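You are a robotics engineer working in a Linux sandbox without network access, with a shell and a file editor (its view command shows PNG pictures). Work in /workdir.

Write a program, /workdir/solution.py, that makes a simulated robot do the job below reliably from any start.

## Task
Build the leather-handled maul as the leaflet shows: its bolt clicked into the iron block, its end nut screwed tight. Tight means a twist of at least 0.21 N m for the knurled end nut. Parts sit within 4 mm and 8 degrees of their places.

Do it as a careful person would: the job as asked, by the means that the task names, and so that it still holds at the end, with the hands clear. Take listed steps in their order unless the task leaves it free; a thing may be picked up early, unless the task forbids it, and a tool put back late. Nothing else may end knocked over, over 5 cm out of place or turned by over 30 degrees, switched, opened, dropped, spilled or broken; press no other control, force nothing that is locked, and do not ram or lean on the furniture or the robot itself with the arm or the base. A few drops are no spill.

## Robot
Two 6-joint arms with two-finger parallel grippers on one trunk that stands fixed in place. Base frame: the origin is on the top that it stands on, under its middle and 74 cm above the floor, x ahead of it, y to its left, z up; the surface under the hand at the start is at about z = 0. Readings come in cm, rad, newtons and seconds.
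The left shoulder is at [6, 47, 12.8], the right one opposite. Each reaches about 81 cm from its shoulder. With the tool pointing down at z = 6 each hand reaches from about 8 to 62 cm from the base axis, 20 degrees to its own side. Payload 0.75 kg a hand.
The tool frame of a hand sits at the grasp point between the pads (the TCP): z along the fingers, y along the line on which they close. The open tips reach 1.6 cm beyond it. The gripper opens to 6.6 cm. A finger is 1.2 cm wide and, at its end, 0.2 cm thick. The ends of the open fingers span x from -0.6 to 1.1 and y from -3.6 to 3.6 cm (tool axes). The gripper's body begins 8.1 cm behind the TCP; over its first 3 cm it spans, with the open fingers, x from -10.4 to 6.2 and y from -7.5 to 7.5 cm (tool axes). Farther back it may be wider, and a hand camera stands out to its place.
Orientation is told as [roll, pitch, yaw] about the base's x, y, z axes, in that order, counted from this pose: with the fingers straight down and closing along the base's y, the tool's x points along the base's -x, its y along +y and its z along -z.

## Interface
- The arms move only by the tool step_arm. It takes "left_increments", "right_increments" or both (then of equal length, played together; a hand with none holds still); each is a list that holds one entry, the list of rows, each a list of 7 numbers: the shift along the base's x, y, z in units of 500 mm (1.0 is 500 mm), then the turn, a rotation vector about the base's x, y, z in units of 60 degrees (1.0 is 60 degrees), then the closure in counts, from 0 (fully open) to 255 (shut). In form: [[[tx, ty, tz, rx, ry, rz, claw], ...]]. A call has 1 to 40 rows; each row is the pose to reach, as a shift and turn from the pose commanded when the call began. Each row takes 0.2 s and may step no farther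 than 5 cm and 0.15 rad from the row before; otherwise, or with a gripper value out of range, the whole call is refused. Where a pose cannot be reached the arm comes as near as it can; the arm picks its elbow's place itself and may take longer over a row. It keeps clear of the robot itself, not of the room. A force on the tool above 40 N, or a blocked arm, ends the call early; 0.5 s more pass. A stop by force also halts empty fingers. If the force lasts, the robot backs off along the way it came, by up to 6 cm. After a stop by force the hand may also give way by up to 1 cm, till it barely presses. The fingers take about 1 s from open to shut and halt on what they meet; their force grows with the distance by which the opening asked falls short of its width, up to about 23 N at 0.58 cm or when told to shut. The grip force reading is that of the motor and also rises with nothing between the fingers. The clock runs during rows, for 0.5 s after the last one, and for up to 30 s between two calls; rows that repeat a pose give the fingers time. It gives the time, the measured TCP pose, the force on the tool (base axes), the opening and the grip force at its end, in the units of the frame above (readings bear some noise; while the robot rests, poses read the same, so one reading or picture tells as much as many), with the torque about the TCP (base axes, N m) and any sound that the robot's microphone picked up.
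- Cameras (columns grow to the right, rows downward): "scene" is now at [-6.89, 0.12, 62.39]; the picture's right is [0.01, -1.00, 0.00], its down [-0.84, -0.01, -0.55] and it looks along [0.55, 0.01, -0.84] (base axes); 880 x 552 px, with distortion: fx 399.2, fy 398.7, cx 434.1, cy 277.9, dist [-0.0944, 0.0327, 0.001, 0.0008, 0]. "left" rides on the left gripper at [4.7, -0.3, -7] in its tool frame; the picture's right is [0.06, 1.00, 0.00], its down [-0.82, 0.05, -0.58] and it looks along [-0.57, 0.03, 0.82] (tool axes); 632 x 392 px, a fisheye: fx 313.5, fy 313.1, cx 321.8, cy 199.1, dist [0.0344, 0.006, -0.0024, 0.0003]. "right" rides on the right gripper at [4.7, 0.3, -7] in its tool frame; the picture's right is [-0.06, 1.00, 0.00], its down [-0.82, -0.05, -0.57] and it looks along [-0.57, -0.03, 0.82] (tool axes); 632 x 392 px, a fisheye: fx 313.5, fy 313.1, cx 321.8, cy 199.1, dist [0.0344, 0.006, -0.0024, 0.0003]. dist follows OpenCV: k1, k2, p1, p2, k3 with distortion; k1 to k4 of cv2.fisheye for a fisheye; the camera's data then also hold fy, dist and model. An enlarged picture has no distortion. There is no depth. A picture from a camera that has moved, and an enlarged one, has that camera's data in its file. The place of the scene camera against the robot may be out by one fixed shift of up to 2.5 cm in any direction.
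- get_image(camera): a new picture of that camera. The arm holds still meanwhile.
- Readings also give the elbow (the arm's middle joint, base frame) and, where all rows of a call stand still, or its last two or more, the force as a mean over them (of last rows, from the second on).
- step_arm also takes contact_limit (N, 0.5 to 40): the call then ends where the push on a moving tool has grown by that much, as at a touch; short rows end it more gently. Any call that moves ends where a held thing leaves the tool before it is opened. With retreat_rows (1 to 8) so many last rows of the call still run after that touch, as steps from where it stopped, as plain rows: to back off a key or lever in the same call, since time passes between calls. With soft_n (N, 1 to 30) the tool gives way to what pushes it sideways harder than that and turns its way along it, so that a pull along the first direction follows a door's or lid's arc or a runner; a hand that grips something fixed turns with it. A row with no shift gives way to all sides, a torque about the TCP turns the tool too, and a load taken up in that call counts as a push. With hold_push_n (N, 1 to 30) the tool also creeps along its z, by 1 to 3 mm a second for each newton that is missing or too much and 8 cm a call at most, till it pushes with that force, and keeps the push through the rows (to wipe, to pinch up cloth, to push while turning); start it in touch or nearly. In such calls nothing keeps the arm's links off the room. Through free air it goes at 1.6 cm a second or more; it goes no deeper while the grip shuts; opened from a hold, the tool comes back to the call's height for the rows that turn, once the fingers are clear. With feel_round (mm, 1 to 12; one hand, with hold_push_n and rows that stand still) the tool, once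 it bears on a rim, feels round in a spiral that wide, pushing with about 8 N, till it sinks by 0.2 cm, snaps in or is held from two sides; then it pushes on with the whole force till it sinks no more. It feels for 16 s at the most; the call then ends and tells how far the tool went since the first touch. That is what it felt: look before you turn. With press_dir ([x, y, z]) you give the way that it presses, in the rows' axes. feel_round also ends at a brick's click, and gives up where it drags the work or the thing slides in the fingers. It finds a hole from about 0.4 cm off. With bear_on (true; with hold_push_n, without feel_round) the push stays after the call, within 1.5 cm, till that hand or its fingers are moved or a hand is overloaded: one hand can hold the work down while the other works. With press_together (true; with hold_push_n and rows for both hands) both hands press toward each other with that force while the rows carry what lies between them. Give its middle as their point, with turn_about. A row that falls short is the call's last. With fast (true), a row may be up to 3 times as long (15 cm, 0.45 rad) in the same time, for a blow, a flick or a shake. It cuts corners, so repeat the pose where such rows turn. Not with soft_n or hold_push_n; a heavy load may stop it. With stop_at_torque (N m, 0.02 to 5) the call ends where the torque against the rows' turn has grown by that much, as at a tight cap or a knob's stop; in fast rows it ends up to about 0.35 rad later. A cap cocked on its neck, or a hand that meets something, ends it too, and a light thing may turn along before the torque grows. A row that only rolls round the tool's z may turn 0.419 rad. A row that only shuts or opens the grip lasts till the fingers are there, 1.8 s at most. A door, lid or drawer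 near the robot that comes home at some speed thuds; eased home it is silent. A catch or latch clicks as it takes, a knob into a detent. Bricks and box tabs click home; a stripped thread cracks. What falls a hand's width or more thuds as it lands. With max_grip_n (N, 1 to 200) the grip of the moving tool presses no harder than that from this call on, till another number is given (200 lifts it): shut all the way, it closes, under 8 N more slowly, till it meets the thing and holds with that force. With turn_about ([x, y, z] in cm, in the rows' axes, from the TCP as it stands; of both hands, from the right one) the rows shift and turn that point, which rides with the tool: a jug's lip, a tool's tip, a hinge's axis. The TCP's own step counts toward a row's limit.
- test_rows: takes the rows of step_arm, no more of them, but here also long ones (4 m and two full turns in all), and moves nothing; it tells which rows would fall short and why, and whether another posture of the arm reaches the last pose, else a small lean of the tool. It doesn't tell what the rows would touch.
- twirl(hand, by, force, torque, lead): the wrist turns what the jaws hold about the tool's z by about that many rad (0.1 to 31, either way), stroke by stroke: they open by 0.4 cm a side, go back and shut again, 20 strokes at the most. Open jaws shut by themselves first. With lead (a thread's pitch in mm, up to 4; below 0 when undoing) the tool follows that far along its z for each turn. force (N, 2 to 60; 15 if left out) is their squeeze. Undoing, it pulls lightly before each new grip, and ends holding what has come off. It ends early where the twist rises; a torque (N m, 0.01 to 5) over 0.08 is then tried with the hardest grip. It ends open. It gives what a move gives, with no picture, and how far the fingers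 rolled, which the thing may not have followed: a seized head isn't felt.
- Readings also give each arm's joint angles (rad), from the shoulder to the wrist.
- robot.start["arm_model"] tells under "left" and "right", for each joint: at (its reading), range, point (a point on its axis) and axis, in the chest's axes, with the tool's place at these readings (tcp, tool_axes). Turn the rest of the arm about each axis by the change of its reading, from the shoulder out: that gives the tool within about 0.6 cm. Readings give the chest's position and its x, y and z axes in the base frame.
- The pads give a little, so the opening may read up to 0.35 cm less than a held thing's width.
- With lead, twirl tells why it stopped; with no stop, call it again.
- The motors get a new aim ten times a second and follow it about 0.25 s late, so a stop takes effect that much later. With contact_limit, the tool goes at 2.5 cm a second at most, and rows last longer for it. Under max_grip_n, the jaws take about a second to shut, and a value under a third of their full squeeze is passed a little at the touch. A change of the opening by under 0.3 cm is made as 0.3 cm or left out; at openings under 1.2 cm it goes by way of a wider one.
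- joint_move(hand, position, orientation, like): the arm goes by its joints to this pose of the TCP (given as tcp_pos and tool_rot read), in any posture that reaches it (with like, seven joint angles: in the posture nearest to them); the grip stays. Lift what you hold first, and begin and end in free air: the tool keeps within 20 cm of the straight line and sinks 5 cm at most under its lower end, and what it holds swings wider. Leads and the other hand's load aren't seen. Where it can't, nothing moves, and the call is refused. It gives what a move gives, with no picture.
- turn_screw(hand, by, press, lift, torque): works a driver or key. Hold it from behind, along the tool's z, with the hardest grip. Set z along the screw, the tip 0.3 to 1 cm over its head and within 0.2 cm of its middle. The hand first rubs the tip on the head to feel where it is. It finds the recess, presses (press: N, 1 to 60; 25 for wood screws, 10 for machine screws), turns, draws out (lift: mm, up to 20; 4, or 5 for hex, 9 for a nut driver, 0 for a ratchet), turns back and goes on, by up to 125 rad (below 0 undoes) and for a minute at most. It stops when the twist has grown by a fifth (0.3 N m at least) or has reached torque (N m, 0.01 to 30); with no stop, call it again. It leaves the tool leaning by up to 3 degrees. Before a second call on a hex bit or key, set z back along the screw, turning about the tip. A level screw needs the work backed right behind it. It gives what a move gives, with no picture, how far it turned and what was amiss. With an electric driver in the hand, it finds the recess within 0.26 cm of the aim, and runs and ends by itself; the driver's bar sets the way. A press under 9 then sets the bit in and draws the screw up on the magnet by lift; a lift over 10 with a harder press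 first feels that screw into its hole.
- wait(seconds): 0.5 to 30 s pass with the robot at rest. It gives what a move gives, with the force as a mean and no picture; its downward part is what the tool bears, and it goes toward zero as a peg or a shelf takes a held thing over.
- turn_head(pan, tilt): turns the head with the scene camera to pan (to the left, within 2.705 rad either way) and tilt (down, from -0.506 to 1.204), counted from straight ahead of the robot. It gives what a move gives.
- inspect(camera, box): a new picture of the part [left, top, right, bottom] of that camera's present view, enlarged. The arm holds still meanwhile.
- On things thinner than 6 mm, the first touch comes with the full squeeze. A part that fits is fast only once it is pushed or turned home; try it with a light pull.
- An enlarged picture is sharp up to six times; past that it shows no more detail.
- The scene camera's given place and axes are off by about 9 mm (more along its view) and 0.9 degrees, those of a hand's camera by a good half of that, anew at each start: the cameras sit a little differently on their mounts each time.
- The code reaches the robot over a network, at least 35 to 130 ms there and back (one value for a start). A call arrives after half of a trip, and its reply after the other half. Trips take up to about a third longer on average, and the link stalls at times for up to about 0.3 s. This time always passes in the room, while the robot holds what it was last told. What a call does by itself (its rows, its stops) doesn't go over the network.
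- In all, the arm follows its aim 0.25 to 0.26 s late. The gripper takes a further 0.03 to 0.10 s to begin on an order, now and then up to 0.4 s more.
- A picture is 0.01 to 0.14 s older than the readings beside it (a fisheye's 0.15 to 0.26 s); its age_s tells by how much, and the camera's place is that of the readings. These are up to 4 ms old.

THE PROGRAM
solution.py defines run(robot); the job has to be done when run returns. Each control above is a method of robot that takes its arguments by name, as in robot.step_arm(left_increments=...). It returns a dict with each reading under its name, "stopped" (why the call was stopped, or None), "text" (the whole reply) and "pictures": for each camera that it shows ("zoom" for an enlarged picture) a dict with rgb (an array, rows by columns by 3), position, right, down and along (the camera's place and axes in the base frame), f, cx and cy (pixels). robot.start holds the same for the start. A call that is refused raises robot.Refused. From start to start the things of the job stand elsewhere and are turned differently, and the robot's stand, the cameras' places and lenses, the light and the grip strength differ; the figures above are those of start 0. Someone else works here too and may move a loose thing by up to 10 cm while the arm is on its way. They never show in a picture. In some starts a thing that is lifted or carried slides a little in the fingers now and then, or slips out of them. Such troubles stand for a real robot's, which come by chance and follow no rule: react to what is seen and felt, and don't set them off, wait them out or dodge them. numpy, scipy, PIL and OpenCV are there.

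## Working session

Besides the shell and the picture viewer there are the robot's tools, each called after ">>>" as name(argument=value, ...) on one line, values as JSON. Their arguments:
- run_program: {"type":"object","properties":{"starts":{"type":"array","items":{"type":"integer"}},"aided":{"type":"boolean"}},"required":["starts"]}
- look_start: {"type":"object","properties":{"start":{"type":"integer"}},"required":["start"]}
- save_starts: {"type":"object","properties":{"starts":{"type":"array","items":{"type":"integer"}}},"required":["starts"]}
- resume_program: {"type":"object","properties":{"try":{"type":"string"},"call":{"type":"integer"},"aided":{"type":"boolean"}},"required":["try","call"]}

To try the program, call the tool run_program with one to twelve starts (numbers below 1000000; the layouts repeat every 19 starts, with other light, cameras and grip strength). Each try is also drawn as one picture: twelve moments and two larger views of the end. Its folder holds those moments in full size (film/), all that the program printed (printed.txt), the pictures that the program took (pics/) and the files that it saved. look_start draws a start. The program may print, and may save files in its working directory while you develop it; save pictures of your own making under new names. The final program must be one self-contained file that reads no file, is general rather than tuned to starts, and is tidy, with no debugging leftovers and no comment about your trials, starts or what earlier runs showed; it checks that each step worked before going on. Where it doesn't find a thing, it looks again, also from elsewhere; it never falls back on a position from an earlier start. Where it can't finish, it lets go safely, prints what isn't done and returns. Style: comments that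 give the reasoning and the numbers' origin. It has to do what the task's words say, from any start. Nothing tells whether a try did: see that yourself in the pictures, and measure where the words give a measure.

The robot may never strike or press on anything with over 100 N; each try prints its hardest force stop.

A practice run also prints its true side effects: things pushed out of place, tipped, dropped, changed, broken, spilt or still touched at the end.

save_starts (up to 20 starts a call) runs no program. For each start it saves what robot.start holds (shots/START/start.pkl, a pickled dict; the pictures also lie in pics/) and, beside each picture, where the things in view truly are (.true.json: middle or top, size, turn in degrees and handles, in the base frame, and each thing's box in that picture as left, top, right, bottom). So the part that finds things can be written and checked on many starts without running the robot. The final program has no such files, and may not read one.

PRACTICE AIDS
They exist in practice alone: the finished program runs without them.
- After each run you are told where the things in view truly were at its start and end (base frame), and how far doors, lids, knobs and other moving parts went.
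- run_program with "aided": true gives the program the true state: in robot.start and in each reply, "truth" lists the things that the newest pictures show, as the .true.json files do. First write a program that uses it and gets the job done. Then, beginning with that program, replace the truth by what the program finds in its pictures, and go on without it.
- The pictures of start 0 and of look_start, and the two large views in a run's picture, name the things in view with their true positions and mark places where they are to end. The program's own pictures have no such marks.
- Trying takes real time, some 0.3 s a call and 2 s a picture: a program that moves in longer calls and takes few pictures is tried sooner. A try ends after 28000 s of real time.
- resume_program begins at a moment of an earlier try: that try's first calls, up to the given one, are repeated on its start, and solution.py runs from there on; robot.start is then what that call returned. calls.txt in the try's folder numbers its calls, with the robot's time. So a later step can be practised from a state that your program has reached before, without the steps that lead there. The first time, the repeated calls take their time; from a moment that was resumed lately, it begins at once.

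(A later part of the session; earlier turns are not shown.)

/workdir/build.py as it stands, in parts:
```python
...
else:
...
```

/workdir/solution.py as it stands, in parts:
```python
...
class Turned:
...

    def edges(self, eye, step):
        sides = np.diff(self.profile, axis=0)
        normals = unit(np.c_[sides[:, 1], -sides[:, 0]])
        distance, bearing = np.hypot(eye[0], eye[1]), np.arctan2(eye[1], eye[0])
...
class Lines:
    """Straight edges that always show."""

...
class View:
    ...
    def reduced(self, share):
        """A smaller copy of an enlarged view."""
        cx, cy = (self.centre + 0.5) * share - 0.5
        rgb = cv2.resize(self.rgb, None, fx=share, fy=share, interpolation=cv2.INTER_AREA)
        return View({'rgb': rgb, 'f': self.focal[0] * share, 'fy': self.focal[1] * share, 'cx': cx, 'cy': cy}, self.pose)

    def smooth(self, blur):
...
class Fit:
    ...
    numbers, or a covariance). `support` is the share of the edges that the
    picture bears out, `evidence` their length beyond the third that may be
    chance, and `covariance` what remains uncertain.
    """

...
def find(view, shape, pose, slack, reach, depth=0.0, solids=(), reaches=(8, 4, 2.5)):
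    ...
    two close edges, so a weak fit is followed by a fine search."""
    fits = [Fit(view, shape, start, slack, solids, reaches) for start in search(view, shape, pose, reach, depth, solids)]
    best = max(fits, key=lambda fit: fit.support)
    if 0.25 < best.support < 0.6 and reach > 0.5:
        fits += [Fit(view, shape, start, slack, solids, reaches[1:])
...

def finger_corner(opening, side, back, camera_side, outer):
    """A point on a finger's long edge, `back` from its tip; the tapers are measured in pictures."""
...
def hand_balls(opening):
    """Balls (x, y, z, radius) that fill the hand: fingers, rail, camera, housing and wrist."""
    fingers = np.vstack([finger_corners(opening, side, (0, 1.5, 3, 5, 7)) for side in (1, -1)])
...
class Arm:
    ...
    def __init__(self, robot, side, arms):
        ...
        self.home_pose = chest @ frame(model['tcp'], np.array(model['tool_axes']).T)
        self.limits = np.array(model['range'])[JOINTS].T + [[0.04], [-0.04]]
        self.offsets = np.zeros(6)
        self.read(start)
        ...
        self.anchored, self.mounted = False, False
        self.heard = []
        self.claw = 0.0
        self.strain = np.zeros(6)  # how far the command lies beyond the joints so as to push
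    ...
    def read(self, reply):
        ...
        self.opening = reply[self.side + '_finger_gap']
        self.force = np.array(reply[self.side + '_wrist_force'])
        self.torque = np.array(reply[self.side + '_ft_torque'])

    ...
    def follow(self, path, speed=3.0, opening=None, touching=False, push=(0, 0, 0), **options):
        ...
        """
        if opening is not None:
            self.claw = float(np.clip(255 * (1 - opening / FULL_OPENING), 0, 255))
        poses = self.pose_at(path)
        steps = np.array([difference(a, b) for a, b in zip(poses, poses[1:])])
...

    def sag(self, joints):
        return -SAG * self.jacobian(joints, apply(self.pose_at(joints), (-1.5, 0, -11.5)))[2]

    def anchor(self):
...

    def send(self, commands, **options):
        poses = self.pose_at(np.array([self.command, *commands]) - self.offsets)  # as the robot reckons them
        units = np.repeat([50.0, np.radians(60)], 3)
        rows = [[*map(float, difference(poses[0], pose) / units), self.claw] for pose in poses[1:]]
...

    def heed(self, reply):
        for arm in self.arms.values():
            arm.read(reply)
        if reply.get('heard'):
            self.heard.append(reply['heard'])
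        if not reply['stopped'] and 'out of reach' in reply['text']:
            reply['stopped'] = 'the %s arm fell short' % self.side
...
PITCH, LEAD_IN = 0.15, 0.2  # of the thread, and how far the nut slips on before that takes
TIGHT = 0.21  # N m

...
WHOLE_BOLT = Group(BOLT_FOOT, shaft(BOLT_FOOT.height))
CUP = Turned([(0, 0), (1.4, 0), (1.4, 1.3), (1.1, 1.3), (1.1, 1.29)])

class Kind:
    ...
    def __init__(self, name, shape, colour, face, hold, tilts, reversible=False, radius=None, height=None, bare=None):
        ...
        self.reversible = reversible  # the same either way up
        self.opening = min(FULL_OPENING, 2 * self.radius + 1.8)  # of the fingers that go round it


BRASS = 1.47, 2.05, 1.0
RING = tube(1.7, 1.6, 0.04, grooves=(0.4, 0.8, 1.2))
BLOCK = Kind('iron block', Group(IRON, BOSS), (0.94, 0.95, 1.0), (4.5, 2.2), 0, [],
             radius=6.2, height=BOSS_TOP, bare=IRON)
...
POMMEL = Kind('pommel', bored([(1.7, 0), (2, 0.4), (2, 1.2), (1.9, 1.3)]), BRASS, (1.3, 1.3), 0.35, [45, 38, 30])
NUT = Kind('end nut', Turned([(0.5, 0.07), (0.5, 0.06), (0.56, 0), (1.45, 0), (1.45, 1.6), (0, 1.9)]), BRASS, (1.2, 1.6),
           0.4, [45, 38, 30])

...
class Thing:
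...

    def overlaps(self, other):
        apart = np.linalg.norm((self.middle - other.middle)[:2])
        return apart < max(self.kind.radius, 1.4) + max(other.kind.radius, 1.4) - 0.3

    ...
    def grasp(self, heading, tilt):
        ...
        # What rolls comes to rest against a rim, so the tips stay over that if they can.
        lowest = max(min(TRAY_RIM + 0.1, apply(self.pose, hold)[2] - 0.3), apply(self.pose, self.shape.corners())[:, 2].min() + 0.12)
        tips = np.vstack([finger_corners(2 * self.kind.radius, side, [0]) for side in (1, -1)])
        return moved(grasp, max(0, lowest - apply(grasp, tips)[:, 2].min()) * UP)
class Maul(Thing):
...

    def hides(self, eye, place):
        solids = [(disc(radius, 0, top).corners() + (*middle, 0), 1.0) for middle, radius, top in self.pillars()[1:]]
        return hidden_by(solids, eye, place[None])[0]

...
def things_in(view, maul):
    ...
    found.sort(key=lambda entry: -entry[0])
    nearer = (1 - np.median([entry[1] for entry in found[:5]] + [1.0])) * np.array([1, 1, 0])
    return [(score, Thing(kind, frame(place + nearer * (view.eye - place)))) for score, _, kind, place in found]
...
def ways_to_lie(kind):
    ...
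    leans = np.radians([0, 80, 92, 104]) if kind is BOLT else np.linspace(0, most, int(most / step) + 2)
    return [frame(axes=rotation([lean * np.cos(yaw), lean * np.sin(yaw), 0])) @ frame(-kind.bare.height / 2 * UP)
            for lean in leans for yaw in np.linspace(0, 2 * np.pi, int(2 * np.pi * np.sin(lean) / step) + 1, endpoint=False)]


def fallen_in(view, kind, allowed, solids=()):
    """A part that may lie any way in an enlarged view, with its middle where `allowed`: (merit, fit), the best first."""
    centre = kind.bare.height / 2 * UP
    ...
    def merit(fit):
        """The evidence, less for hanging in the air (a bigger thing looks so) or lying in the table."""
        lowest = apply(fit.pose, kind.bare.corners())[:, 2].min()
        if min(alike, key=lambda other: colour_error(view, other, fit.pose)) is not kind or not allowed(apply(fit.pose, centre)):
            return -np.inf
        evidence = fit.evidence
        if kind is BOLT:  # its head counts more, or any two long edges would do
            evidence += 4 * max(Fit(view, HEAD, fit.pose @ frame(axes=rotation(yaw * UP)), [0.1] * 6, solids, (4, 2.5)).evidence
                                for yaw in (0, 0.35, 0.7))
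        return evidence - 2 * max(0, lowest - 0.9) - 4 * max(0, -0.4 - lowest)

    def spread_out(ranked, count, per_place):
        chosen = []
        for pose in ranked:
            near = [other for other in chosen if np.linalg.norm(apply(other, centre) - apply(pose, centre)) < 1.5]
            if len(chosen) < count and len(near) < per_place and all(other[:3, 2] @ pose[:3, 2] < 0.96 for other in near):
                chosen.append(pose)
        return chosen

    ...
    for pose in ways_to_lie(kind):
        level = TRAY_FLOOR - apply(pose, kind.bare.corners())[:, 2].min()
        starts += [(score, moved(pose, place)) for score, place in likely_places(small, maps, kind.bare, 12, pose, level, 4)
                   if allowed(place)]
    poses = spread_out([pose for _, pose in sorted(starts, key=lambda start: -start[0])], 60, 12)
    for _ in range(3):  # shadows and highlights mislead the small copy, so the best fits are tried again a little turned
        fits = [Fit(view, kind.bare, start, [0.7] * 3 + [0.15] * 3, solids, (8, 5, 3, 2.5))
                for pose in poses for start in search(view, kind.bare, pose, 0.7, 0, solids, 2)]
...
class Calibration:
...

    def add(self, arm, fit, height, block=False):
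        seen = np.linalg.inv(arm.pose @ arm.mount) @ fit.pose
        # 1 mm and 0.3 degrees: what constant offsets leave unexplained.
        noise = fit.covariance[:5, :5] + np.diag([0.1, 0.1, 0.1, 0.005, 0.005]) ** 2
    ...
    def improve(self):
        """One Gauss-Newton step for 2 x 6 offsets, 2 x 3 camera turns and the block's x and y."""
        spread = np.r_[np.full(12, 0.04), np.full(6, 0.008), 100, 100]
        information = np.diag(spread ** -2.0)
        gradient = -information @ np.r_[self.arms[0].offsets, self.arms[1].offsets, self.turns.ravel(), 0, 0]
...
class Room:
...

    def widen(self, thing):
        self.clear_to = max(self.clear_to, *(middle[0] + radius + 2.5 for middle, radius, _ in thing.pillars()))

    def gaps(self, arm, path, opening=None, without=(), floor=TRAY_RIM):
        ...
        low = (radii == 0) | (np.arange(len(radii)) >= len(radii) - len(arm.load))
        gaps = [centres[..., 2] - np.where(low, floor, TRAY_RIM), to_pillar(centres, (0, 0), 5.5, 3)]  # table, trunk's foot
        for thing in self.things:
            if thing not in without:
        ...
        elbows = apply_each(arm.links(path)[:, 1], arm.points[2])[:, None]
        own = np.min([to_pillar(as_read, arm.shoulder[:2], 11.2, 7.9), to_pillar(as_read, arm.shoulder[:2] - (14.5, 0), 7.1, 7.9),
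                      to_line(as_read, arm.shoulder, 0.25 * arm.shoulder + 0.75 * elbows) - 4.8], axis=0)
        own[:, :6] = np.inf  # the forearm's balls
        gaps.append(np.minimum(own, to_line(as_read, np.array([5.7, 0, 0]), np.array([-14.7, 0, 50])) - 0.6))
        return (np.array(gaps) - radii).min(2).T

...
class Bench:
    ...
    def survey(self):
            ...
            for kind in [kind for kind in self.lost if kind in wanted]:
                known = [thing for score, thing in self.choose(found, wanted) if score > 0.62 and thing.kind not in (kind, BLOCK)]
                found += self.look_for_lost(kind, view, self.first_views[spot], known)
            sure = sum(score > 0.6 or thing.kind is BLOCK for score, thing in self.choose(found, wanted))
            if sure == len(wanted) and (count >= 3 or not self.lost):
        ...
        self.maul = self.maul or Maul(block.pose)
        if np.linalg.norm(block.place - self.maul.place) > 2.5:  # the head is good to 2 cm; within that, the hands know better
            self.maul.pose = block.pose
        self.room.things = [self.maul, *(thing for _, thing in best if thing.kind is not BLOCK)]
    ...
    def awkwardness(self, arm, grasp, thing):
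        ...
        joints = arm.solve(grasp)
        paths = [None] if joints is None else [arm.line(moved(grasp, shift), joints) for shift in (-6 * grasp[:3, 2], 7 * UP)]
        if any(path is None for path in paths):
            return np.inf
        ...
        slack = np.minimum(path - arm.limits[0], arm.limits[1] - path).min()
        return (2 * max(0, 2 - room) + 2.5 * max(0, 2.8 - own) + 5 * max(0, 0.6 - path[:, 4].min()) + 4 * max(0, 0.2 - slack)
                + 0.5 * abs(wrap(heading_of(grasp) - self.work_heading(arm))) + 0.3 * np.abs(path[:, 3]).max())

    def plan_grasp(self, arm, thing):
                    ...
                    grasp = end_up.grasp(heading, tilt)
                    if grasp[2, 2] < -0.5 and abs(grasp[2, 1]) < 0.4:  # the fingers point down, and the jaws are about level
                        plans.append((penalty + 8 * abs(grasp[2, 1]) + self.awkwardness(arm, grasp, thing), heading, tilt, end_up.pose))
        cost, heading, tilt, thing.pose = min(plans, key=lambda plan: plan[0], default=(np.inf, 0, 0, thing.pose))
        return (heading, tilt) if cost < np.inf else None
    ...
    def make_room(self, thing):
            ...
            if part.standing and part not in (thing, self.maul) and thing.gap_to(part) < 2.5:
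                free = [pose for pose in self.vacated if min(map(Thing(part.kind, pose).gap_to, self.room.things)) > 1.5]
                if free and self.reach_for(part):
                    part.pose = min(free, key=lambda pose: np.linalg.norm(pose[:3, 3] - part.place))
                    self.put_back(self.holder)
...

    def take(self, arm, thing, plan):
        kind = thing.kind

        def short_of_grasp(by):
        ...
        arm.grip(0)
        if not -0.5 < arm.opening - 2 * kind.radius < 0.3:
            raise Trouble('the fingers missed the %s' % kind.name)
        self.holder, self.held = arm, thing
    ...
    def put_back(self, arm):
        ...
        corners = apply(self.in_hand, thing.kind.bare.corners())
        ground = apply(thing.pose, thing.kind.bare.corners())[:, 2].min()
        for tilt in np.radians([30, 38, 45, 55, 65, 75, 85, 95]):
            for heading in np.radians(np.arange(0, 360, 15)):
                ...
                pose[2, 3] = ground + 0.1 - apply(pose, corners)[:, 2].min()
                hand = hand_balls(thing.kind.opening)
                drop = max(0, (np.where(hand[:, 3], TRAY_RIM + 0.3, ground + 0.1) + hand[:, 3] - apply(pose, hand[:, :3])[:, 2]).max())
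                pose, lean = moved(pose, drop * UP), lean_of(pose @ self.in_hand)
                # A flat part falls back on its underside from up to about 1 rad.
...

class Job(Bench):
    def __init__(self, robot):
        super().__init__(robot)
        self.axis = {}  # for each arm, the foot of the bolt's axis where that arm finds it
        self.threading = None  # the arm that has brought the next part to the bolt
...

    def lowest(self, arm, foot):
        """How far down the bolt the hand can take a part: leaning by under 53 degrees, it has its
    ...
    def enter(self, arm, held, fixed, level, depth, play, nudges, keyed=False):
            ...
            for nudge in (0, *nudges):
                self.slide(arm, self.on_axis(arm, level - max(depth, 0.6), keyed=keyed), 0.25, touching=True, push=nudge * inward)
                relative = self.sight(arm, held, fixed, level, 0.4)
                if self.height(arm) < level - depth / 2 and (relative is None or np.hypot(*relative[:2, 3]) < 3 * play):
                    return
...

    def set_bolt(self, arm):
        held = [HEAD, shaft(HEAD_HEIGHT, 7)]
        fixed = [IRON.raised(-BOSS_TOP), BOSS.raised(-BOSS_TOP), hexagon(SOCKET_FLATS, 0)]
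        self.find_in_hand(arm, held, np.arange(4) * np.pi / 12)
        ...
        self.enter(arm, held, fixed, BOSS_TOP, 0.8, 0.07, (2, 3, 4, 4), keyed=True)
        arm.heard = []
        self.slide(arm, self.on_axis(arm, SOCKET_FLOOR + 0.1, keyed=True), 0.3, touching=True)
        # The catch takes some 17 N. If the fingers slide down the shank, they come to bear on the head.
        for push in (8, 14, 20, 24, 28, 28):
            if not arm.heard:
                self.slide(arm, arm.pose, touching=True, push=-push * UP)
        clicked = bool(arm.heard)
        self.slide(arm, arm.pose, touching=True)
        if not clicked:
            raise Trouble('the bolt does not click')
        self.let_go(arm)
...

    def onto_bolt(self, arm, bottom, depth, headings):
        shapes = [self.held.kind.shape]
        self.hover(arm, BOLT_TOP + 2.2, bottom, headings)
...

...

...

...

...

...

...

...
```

```bash
cd /workdir; cat > tmp/e2.py <<'EOF'
exec(open('/workdir/tmp/ed.py').read())
# ---- shapes
sub(H, '''    """Straight edges that always show."""''', '''    """Straight edges that show from wherever the eye is."""''')
sub(H, '''    def edges(self, eye, step):
        points, tangents = [], []
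        for a, b in self.segments:''', '''    def edges(self, _eye, step):
        points, tangents = [], []
        for a, b in self.segments:''')
# ---- vision
sub(V, '''        cx, cy = (self.centre + 0.5) * share - 0.5
        rgb = cv2.resize(self.rgb, None, fx=share, fy=share, interpolation=cv2.INTER_AREA)
        return View({'rgb': rgb, 'f': self.focal[0] * share, 'fy': self.focal[1] * share, 'cx': cx, 'cy': cy}, self.pose)
''', '''        (fx, fy), (cx, cy) = self.focal * share, (self.centre + 0.5) * share - 0.5
        rgb = cv2.resize(self.rgb, None, fx=share, fy=share, interpolation=cv2.INTER_AREA)
        return View({'rgb': rgb, 'f': fx, 'fy': fy, 'cx': cx, 'cy': cy}, self.pose)
''')
sub(V, '''    fits = [Fit(view, shape, start, slack, solids, reaches) for start in search(view, shape, pose, reach, depth, solids)]
''', '''    fits = [Fit(view, shape, start, slack, solids, reaches)
            for start in search(view, shape, pose, reach, depth, solids)]
''')
sub(V, '''    picture bears out, `evidence` their length beyond the third that may be
    chance, and `covariance` what remains uncertain.
''', '''    picture bears out: 0.5 to 0.8 for the right thing, about 0.3 by chance.
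    `evidence` is their length beyond that chance, `covariance` what remains
    uncertain. `reaches` are the pixels within which each round looks for edges.
''')
# ---- arm
sub(A, '''        self.heard = []
''', '''        self.clicked = False
''')
sub(A, '''        self.force = np.array(reply[self.side + '_wrist_force'])
''', '')
sub(A, "'F', self.force)", "'F', reply[self.side + '_wrist_force'])")
sub(A, '''        if reply.get('heard'):
            self.heard.append(reply['heard'])
''', '''        self.clicked |= 'snap' in (reply.get('heard') or '')  # the microphone's word for a catch that takes
''')
sub(A, '''        self.limits = np.array(model['range'])[JOINTS].T + [[0.04], [-0.04]]
''', '''        self.limits = np.array(model['range'])[JOINTS].T + [[0.04], [-0.04]]  # with room for the lag
''')
sub(A, '''        if opening is not None:
            self.claw = float(np.clip(255 * (1 - opening / FULL_OPENING), 0, 255))
''', '''        if opening is not None:
            self.claw = closure(opening)
''')
sub(A, '''        self.claw = float(np.clip(255 * (1 - opening / FULL_OPENING), 0, 255))
        return self.send''', '''        self.claw = closure(opening)
        return self.send''')
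sub(A, '''def finger_corner(opening''', '''def closure(opening):
    return float(np.clip(255 * (1 - opening / FULL_OPENING), 0, 255))


def finger_corner(opening''')
sub(A, '''    """Balls (x, y, z, radius) that fill the hand: fingers, rail, camera, housing and wrist."""''',
 '''    """Balls (x, y, z, radius) that fill the hand as it is specified: fingers, rail, camera, housing and wrist."""''')
sub(A, '''    def sag(self, joints):
''', '''    def sag(self, joints):
        """Of each joint under the hand's weight, whose middle is 11.5 cm behind the TCP."""
''')
sub(A, '''    def send(self, commands, **options):
''', '''    def send(self, commands, **options):
        """Has the arm run through commands for its joints, a row each."""
''')
sub(A, '''    def heed(self, reply):
''', '''    def heed(self, reply):
        """Takes in a reply; a move that fell short counts as stopped."""
''')
# ---- parts
sub(P, '''NUT = Kind('end nut', Turned([(0.5, 0.07), (0.5, 0.06), (0.56, 0), (1.45, 0), (1.45, 1.6), (0, 1.9)]), BRASS, (1.2, 1.6),
           0.4, [45, 38, 30])''', '''NUT = Kind('end nut', Turned([(0.5, 0.07), (0.5, 0.06), (0.56, 0), (1.45, 0), (1.45, 1.6), (0, 1.9)]),
           BRASS, (1.2, 1.6), 0.4, [45, 38, 30])''')
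sub(P, '''        lowest = max(min(TRAY_RIM + 0.1, apply(self.pose, hold)[2] - 0.3), apply(self.pose, self.shape.corners())[:, 2].min() + 0.12)
''', '''        lowest = max(min(TRAY_RIM + 0.1, apply(self.pose, hold)[2] - 0.3), self.kind.ground(self.pose) + 0.12)
''')
sub(P, '''        self.opening = min(FULL_OPENING, 2 * self.radius + 1.8)  # of the fingers that go round it
''', '''        self.opening = min(FULL_OPENING, 2 * self.radius + 1.8)  # of the fingers that go round it

    def ground(self, pose):
        """The height of its lowest point."""
        return apply(pose, self.bare.corners())[:, 2].min()
''')
sub(P, '''TIGHT = 0.21  # N m''', '''TIGHT = 0.21  # N m, as the task asks''')
sub(P, '''CUP = Turned([(0, 0), (1.4, 0), (1.4, 1.3), (1.1, 1.3), (1.1, 1.29)])''', '''CUP = Turned([(0, 0), (1.4, 0), (1.4, 1.3), (1.1, 1.3), (1.1, 1.29)])  # on the tray; the bolt stands in it''')
sub(P, '''    def overlaps(self, other):
''', '''    def overlaps(self, other):
        """Whether the two cannot both be there; the bolt counts with its cup."""
''')
sub(P, '''    def hides(self, eye, place):
''', '''    def hides(self, eye, place):
        """Whether a place lies behind what is on the block, or within 1 cm of that."""
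''')
# ---- survey
sub(S, '''    return [frame(axes=rotation([lean * np.cos(yaw), lean * np.sin(yaw), 0])) @ frame(-kind.bare.height / 2 * UP)
            for lean in leans for yaw in np.linspace(0, 2 * np.pi, int(2 * np.pi * np.sin(lean) / step) + 1, endpoint=False)]
''', '''    return [frame(axes=rotation([lean * np.cos(yaw), lean * np.sin(yaw), 0])) @ frame(-kind.bare.height / 2 * UP)
            for lean in leans
            for yaw in np.linspace(0, 2 * np.pi, int(2 * np.pi * np.sin(lean) / step) + 1, endpoint=False)]
''')
sub(S, '''    """A part that may lie any way in an enlarged view, with its middle where `allowed`: (merit, fit), the best first."""''',
 '''    """Where an enlarged view shows a part, lying any way, at a place `allowed`: (merit, fit), the best first."""''')
sub(S, '''        lowest = apply(fit.pose, kind.bare.corners())[:, 2].min()
        if min(alike, key=lambda other: colour_error(view, other, fit.pose)) is not kind or not allowed(apply(fit.pose, centre)):
            return -np.inf
        evidence = fit.evidence
        if kind is BOLT:  # its head counts more, or any two long edges would do
            evidence += 4 * max(Fit(view, HEAD, fit.pose @ frame(axes=rotation(yaw * UP)), [0.1] * 6, solids, (4, 2.5)).evidence
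                                for yaw in (0, 0.35, 0.7))
''', '''        by_colour = min(alike, key=lambda other: colour_error(view, other, fit.pose))
        if by_colour is not kind or not allowed(apply(fit.pose, centre)):
            return -np.inf
        evidence, lowest = fit.evidence, kind.ground(fit.pose)
        if kind is BOLT:  # its head counts more, or any two long edges would do
            heads = [fit.pose @ frame(axes=rotation(yaw * UP)) for yaw in (0, 0.35, 0.7)]
            evidence += 4 * max(Fit(view, HEAD, head, [0.1] * 6, solids, (4, 2.5)).evidence for head in heads)
''')
sub(S, '''    def spread_out(ranked, count, per_place):
''', '''    def spread_out(ranked, count, per_place):
        """The first few poses; those within 1.5 cm of each other differ by 16 degrees at least."""
''')
sub(S, '''            if len(chosen) < count and len(near) < per_place and all(other[:3, 2] @ pose[:3, 2] < 0.96 for other in near):
                chosen.append(pose)
''', '''            is_new = all(other[:3, 2] @ pose[:3, 2] < 0.96 for other in near)
            if is_new and len(chosen) < count and len(near) < per_place:
                chosen.append(pose)
''')
sub(S, '''        level = TRAY_FLOOR - apply(pose, kind.bare.corners())[:, 2].min()
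        starts += [(score, moved(pose, place)) for score, place in likely_places(small, maps, kind.bare, 12, pose, level, 4)
                   if allowed(place)]
''', '''        places = likely_places(small, maps, kind.bare, 12, pose, TRAY_FLOOR - kind.ground(pose), 4)
        starts += [(score, moved(pose, place)) for score, place in places if allowed(place)]
''')
sub(S, '''    for _ in range(3):  # shadows and highlights mislead the small copy, so the best fits are tried again a little turned
''', '''    for _ in range(3):  # shadows and highlights mislead the small copy, so the best are tried again a little turned
''')
sub(S, '''    nearer = (1 - np.median(''', '''    # What the five clearest things agree on is the head's own error in height; it is taken out of every place.
    nearer = (1 - np.median(''')
# ---- room
sub(R, '''        gaps = [centres[..., 2] - np.where(low, floor, TRAY_RIM), to_pillar(centres, (0, 0), 5.5, 3)]  # table, trunk's foot
''', '''        gaps = [centres[..., 2] - np.where(low, floor, TRAY_RIM),  # the table
                to_pillar(centres, (0, 0), 5.5, 3)]  # the foot of the head's mast
''')
sub(R, '''        own = np.min([to_pillar(as_read, arm.shoulder[:2], 11.2, 7.9), to_pillar(as_read, arm.shoulder[:2] - (14.5, 0), 7.1, 7.9),
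                      to_line(as_read, arm.shoulder, 0.25 * arm.shoulder + 0.75 * elbows) - 4.8], axis=0)
        own[:, :6] = np.inf  # the forearm's balls
        gaps.append(np.minimum(own, to_line(as_read, np.array([5.7, 0, 0]), np.array([-14.7, 0, 50])) - 0.6))
''', '''        own = np.min([to_pillar(as_read, arm.shoulder[:2], 11.2, 7.9),  # the arm's foot, the box behind it, the upper arm
                      to_pillar(as_read, arm.shoulder[:2] - (14.5, 0), 7.1, 7.9),
                      to_line(as_read, arm.shoulder, 0.25 * arm.shoulder + 0.75 * elbows) - 4.8], axis=0)
        own[:, :6] = np.inf  # these are no obstacles to the forearm, whose balls come first
        mast = to_line(as_read, np.array([5.7, 0, 0]), np.array([-14.7, 0, 50])) - 0.6
        gaps.append(np.minimum(own, mast))
'''.replace("  # the arm's foot, the box behind it, the upper arm", "").replace("        own = np.min", "        # The arm's foot, the box behind that, and the upper arm.\n        own = np.min"))
sub(R, '''        spread = np.r_[np.full(12, 0.04), np.full(6, 0.008), 100, 100]
''', '''        # Six offsets of 0.04 rad make the 2 to 6 degrees by which a hand is out; a camera is by half a degree.
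        spread = np.r_[np.full(12, 0.04), np.full(6, 0.008), 100, 100]
''')
sub(R, '''    def add(self, arm, fit, height, block=False):
''', '''    def add(self, arm, fit, height, block=False):
        """Takes in a look at a part that stands at `height`, and corrects the fit by what it has taught."""
''')
sub(R, '''    def widen(self, thing):
''', '''    def widen(self, thing):
        """Takes the table to be free up to a tray's margin behind a thing."""
''')
# ---- job
sub(J, '''                known = [thing for score, thing in self.choose(found, wanted) if score > 0.62 and thing.kind not in (kind, BLOCK)]
''', '''                known = [thing for score, thing in self.choose(found, wanted)
                         if score > 0.62 and thing.kind not in (kind, BLOCK)]
''')
sub(J, '''        if np.linalg.norm(block.place - self.maul.place) > 2.5:  # the head is good to 2 cm; within that, the hands know better
''', '''        # The head is good to 2 cm; within that, the hands know better.
        if np.linalg.norm(block.place - self.maul.place) > 2.5:
''')
sub(J, '''        paths = [None] if joints is None else [arm.line(moved(grasp, shift), joints) for shift in (-6 * grasp[:3, 2], 7 * UP)]
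''', '''        if joints is None:
            return np.inf
        paths = [arm.line(moved(grasp, shift), joints) for shift in (-6 * grasp[:3, 2], 7 * UP)]
''')
sub(J, '''        return (2 * max(0, 2 - room) + 2.5 * max(0, 2.8 - own) + 5 * max(0, 0.6 - path[:, 4].min()) + 4 * max(0, 0.2 - slack)
                + 0.5 * abs(wrap(heading_of(grasp) - self.work_heading(arm))) + 0.3 * np.abs(path[:, 3]).max())
''', '''        return (2 * max(0, 2 - room) + 2.5 * max(0, 2.8 - own)  # little room, for an arm that strays by 1 cm
                + 5 * max(0, 0.6 - path[:, 4].min()) + 4 * max(0, 0.2 - slack)  # a straight wrist, a joint at its end
                + 0.5 * abs(wrap(heading_of(grasp) - self.work_heading(arm)))  # a long way round to the bolt
                + 0.3 * np.abs(path[:, 3]).max())
''')
sub(J, '''                    if grasp[2, 2] < -0.5 and abs(grasp[2, 1]) < 0.4:  # the fingers point down, and the jaws are about level
                        plans.append((penalty + 8 * abs(grasp[2, 1]) + self.awkwardness(arm, grasp, thing), heading, tilt, end_up.pose))
''', '''                    slant = abs(grasp[2, 1])
                    if grasp[2, 2] < -0.5 and slant < 0.4:  # the fingers point down, and the jaws are about level
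                        cost = penalty + 8 * slant + self.awkwardness(arm, grasp, thing)
                        plans.append((cost, heading, tilt, end_up.pose))
''')
sub(J, '''                free = [pose for pose in self.vacated if min(map(Thing(part.kind, pose).gap_to, self.room.things)) > 1.5]
''', '''                free = [pose for pose in self.vacated
                        if all(Thing(part.kind, pose).gap_to(other) > 1.5 for other in self.room.things)]
''')
sub(J, '''        ground = apply(thing.pose, thing.kind.bare.corners())[:, 2].min()
        for tilt''', '''        ground, hand = thing.kind.ground(thing.pose), hand_balls(thing.kind.opening)
        least = np.where(hand[:, 3], TRAY_RIM + 0.3, ground + 0.1) + hand[:, 3]  # only the fingers go under a rim
        for tilt''')
sub(J, '''                hand = hand_balls(thing.kind.opening)
                drop = max(0, (np.where(hand[:, 3], TRAY_RIM + 0.3, ground + 0.1) + hand[:, 3] - apply(pose, hand[:, :3])[:, 2]).max())
''', '''                drop = max(0, (least - apply(pose, hand[:, :3])[:, 2]).max())
''')
sub(J, '''                self.slide(arm, self.on_axis(arm, level - max(depth, 0.6), keyed=keyed), 0.25, touching=True, push=nudge * inward)
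''', '''                self.slide(arm, self.on_axis(arm, level - max(depth, 0.6), keyed=keyed), 0.25,
                           touching=True, push=nudge * inward)
''')
sub(J, '''        end = next((aside for aside in np.arange(-0.95, start, 0.15)
                    if arm.line(self.on_axis(arm, height, bearing + aside - 0.1), about=self.maul.place) is not None), start)
''', '''        reached = [aside for aside in np.arange(-0.95, start, 0.15)
                   if arm.line(self.on_axis(arm, height, bearing + aside - 0.1), about=self.maul.place) is not None]
        end = min(reached, default=start)
''')
sub(J, '''        if self.twist < TIGHT or self.gap > 0.15:
            raise Trouble('the nut has taken %.2f N m, and stands %.1f mm over the pommel' % (self.twist, 10 * self.gap))
''', '''        if self.twist < TIGHT or self.gap > 0.15:
            raise Trouble('the nut has taken %.2f N m, %.1f mm over the pommel' % (self.twist, 10 * self.gap))
''')
sub(J, '''    def lowest(self, arm, foot):''', '''    def lowest(self, foot):''')
sub(J, '''self.lowest(arm, foot)''', '''self.lowest(foot)''', 2)
sub(J, '''        arm.heard = []
''', '''        arm.clicked = False
''')
sub(J, '''            if not arm.heard:
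''', '''            if not arm.clicked:
''')
sub(J, '''note('push', push, arm.heard, self.height(arm), arm.force, truth''', '''note('push', push, arm.clicked, self.height(arm), truth''')
sub(J, '''        clicked = bool(arm.heard)
        self.slide(arm, arm.pose, touching=True)
        if not clicked:
''', '''        self.slide(arm, arm.pose, touching=True)
        if not arm.clicked:
''')
sub(J, '''        def tight(twists):
            return''', '''        def tight(twists):
            """Three strokes with a quarter to spare, for the reading is good to 0.05 N m; or all that the grip gives."""
            return'''.replace("Three strokes with a quarter to spare, for the reading is good to 0.05 N m; or all that the grip gives.", "Three strokes with 0.05 N m to spare, which the reading may be out by; or all that the grip gives."))
sub(J, '''    def tighten(self):
        """Runs the nut down in long strokes, then tightens it in short ones, feeling the twist as it goes."""
''', '''    def tighten(self):
        """Runs the nut down in long strokes, then tightens it in short ones, feeling the twist as it goes.

        The 7 mm of thread take 15 long strokes. A twist of 0.13 N m is more than a free nut ever reads.
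        """
''')
sub(J, '''    def take(self, arm, thing, plan):
''', '''    def take(self, arm, thing, plan):
        """Closes in on a thing, looking from 6 and from 3 cm, then grips and lifts it."""
''')
sub(J, '''        if not -0.5 < arm.opening - 2 * kind.radius < 0.3:
''', '''        if not -0.5 < arm.opening - 2 * kind.radius < 0.3:  # the pads give by up to 0.35 cm
''')
sub(J, '''    def set_bolt(self, arm):
''', '''    def set_bolt(self, arm):
        """Sets the held bolt's head into the socket, and presses till the catch is heard."""
''')
sub(J, '''    def onto_bolt(self, arm, bottom, depth, headings):
''', '''    def onto_bolt(self, arm, bottom, depth, headings):
        """Gets the held part `depth` over the bolt's tip, at a heading that lets it go on down to `bottom`."""
''')
sub(J, '''    def thread(self, arm, kind):
''', '''    def thread(self, arm, kind):
        """Takes the held part down the bolt as far as the hand can, and lets it go."""
''')
sub(J, '''    def prepare(self):
''', '''    def prepare(self):
        """Finds the cameras on the hands, the things on the table, and the hands' errors."""
''')
sub(J, '''    def put_on(self, kind):
''', '''    def put_on(self, kind):
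        """Fetches a part, unless a hand still has it, puts it on and checks its place."""
''')
sub(J, '''class Job(Bench):
''', '''class Job(Bench):
    """The leaflet's steps, one part after another."""

''')
EOF
python3 tmp/e2.py && python3 build.py && python3 tmp/lint.py; awk 'length>120{print NR": "length": "$0}' solution.py; wc -l solution.py
```

```text
unused def run
unused local edges {'_eye'}
2028 solution.py
```

```bash
cd /workdir; cp solution.py tmp/final_v1.py; rm -rf src_bak6; cp -r src src_bak6; tail -12 solution.py
```

```text
        if self.to_do:
            self.persist(self.get_clear, self.get_clear)
        self.persist(self.put_away, self.get_clear)


def run(robot):
    job = Job(robot)
    job.build()
    if job.to_do:
        print('Not done. Still to be fitted: %s.' % ', '.join(kind.name for kind in job.to_do))
    else:
        print('The maul is built, and its nut has taken %.2f N m.' % job.twist)
```

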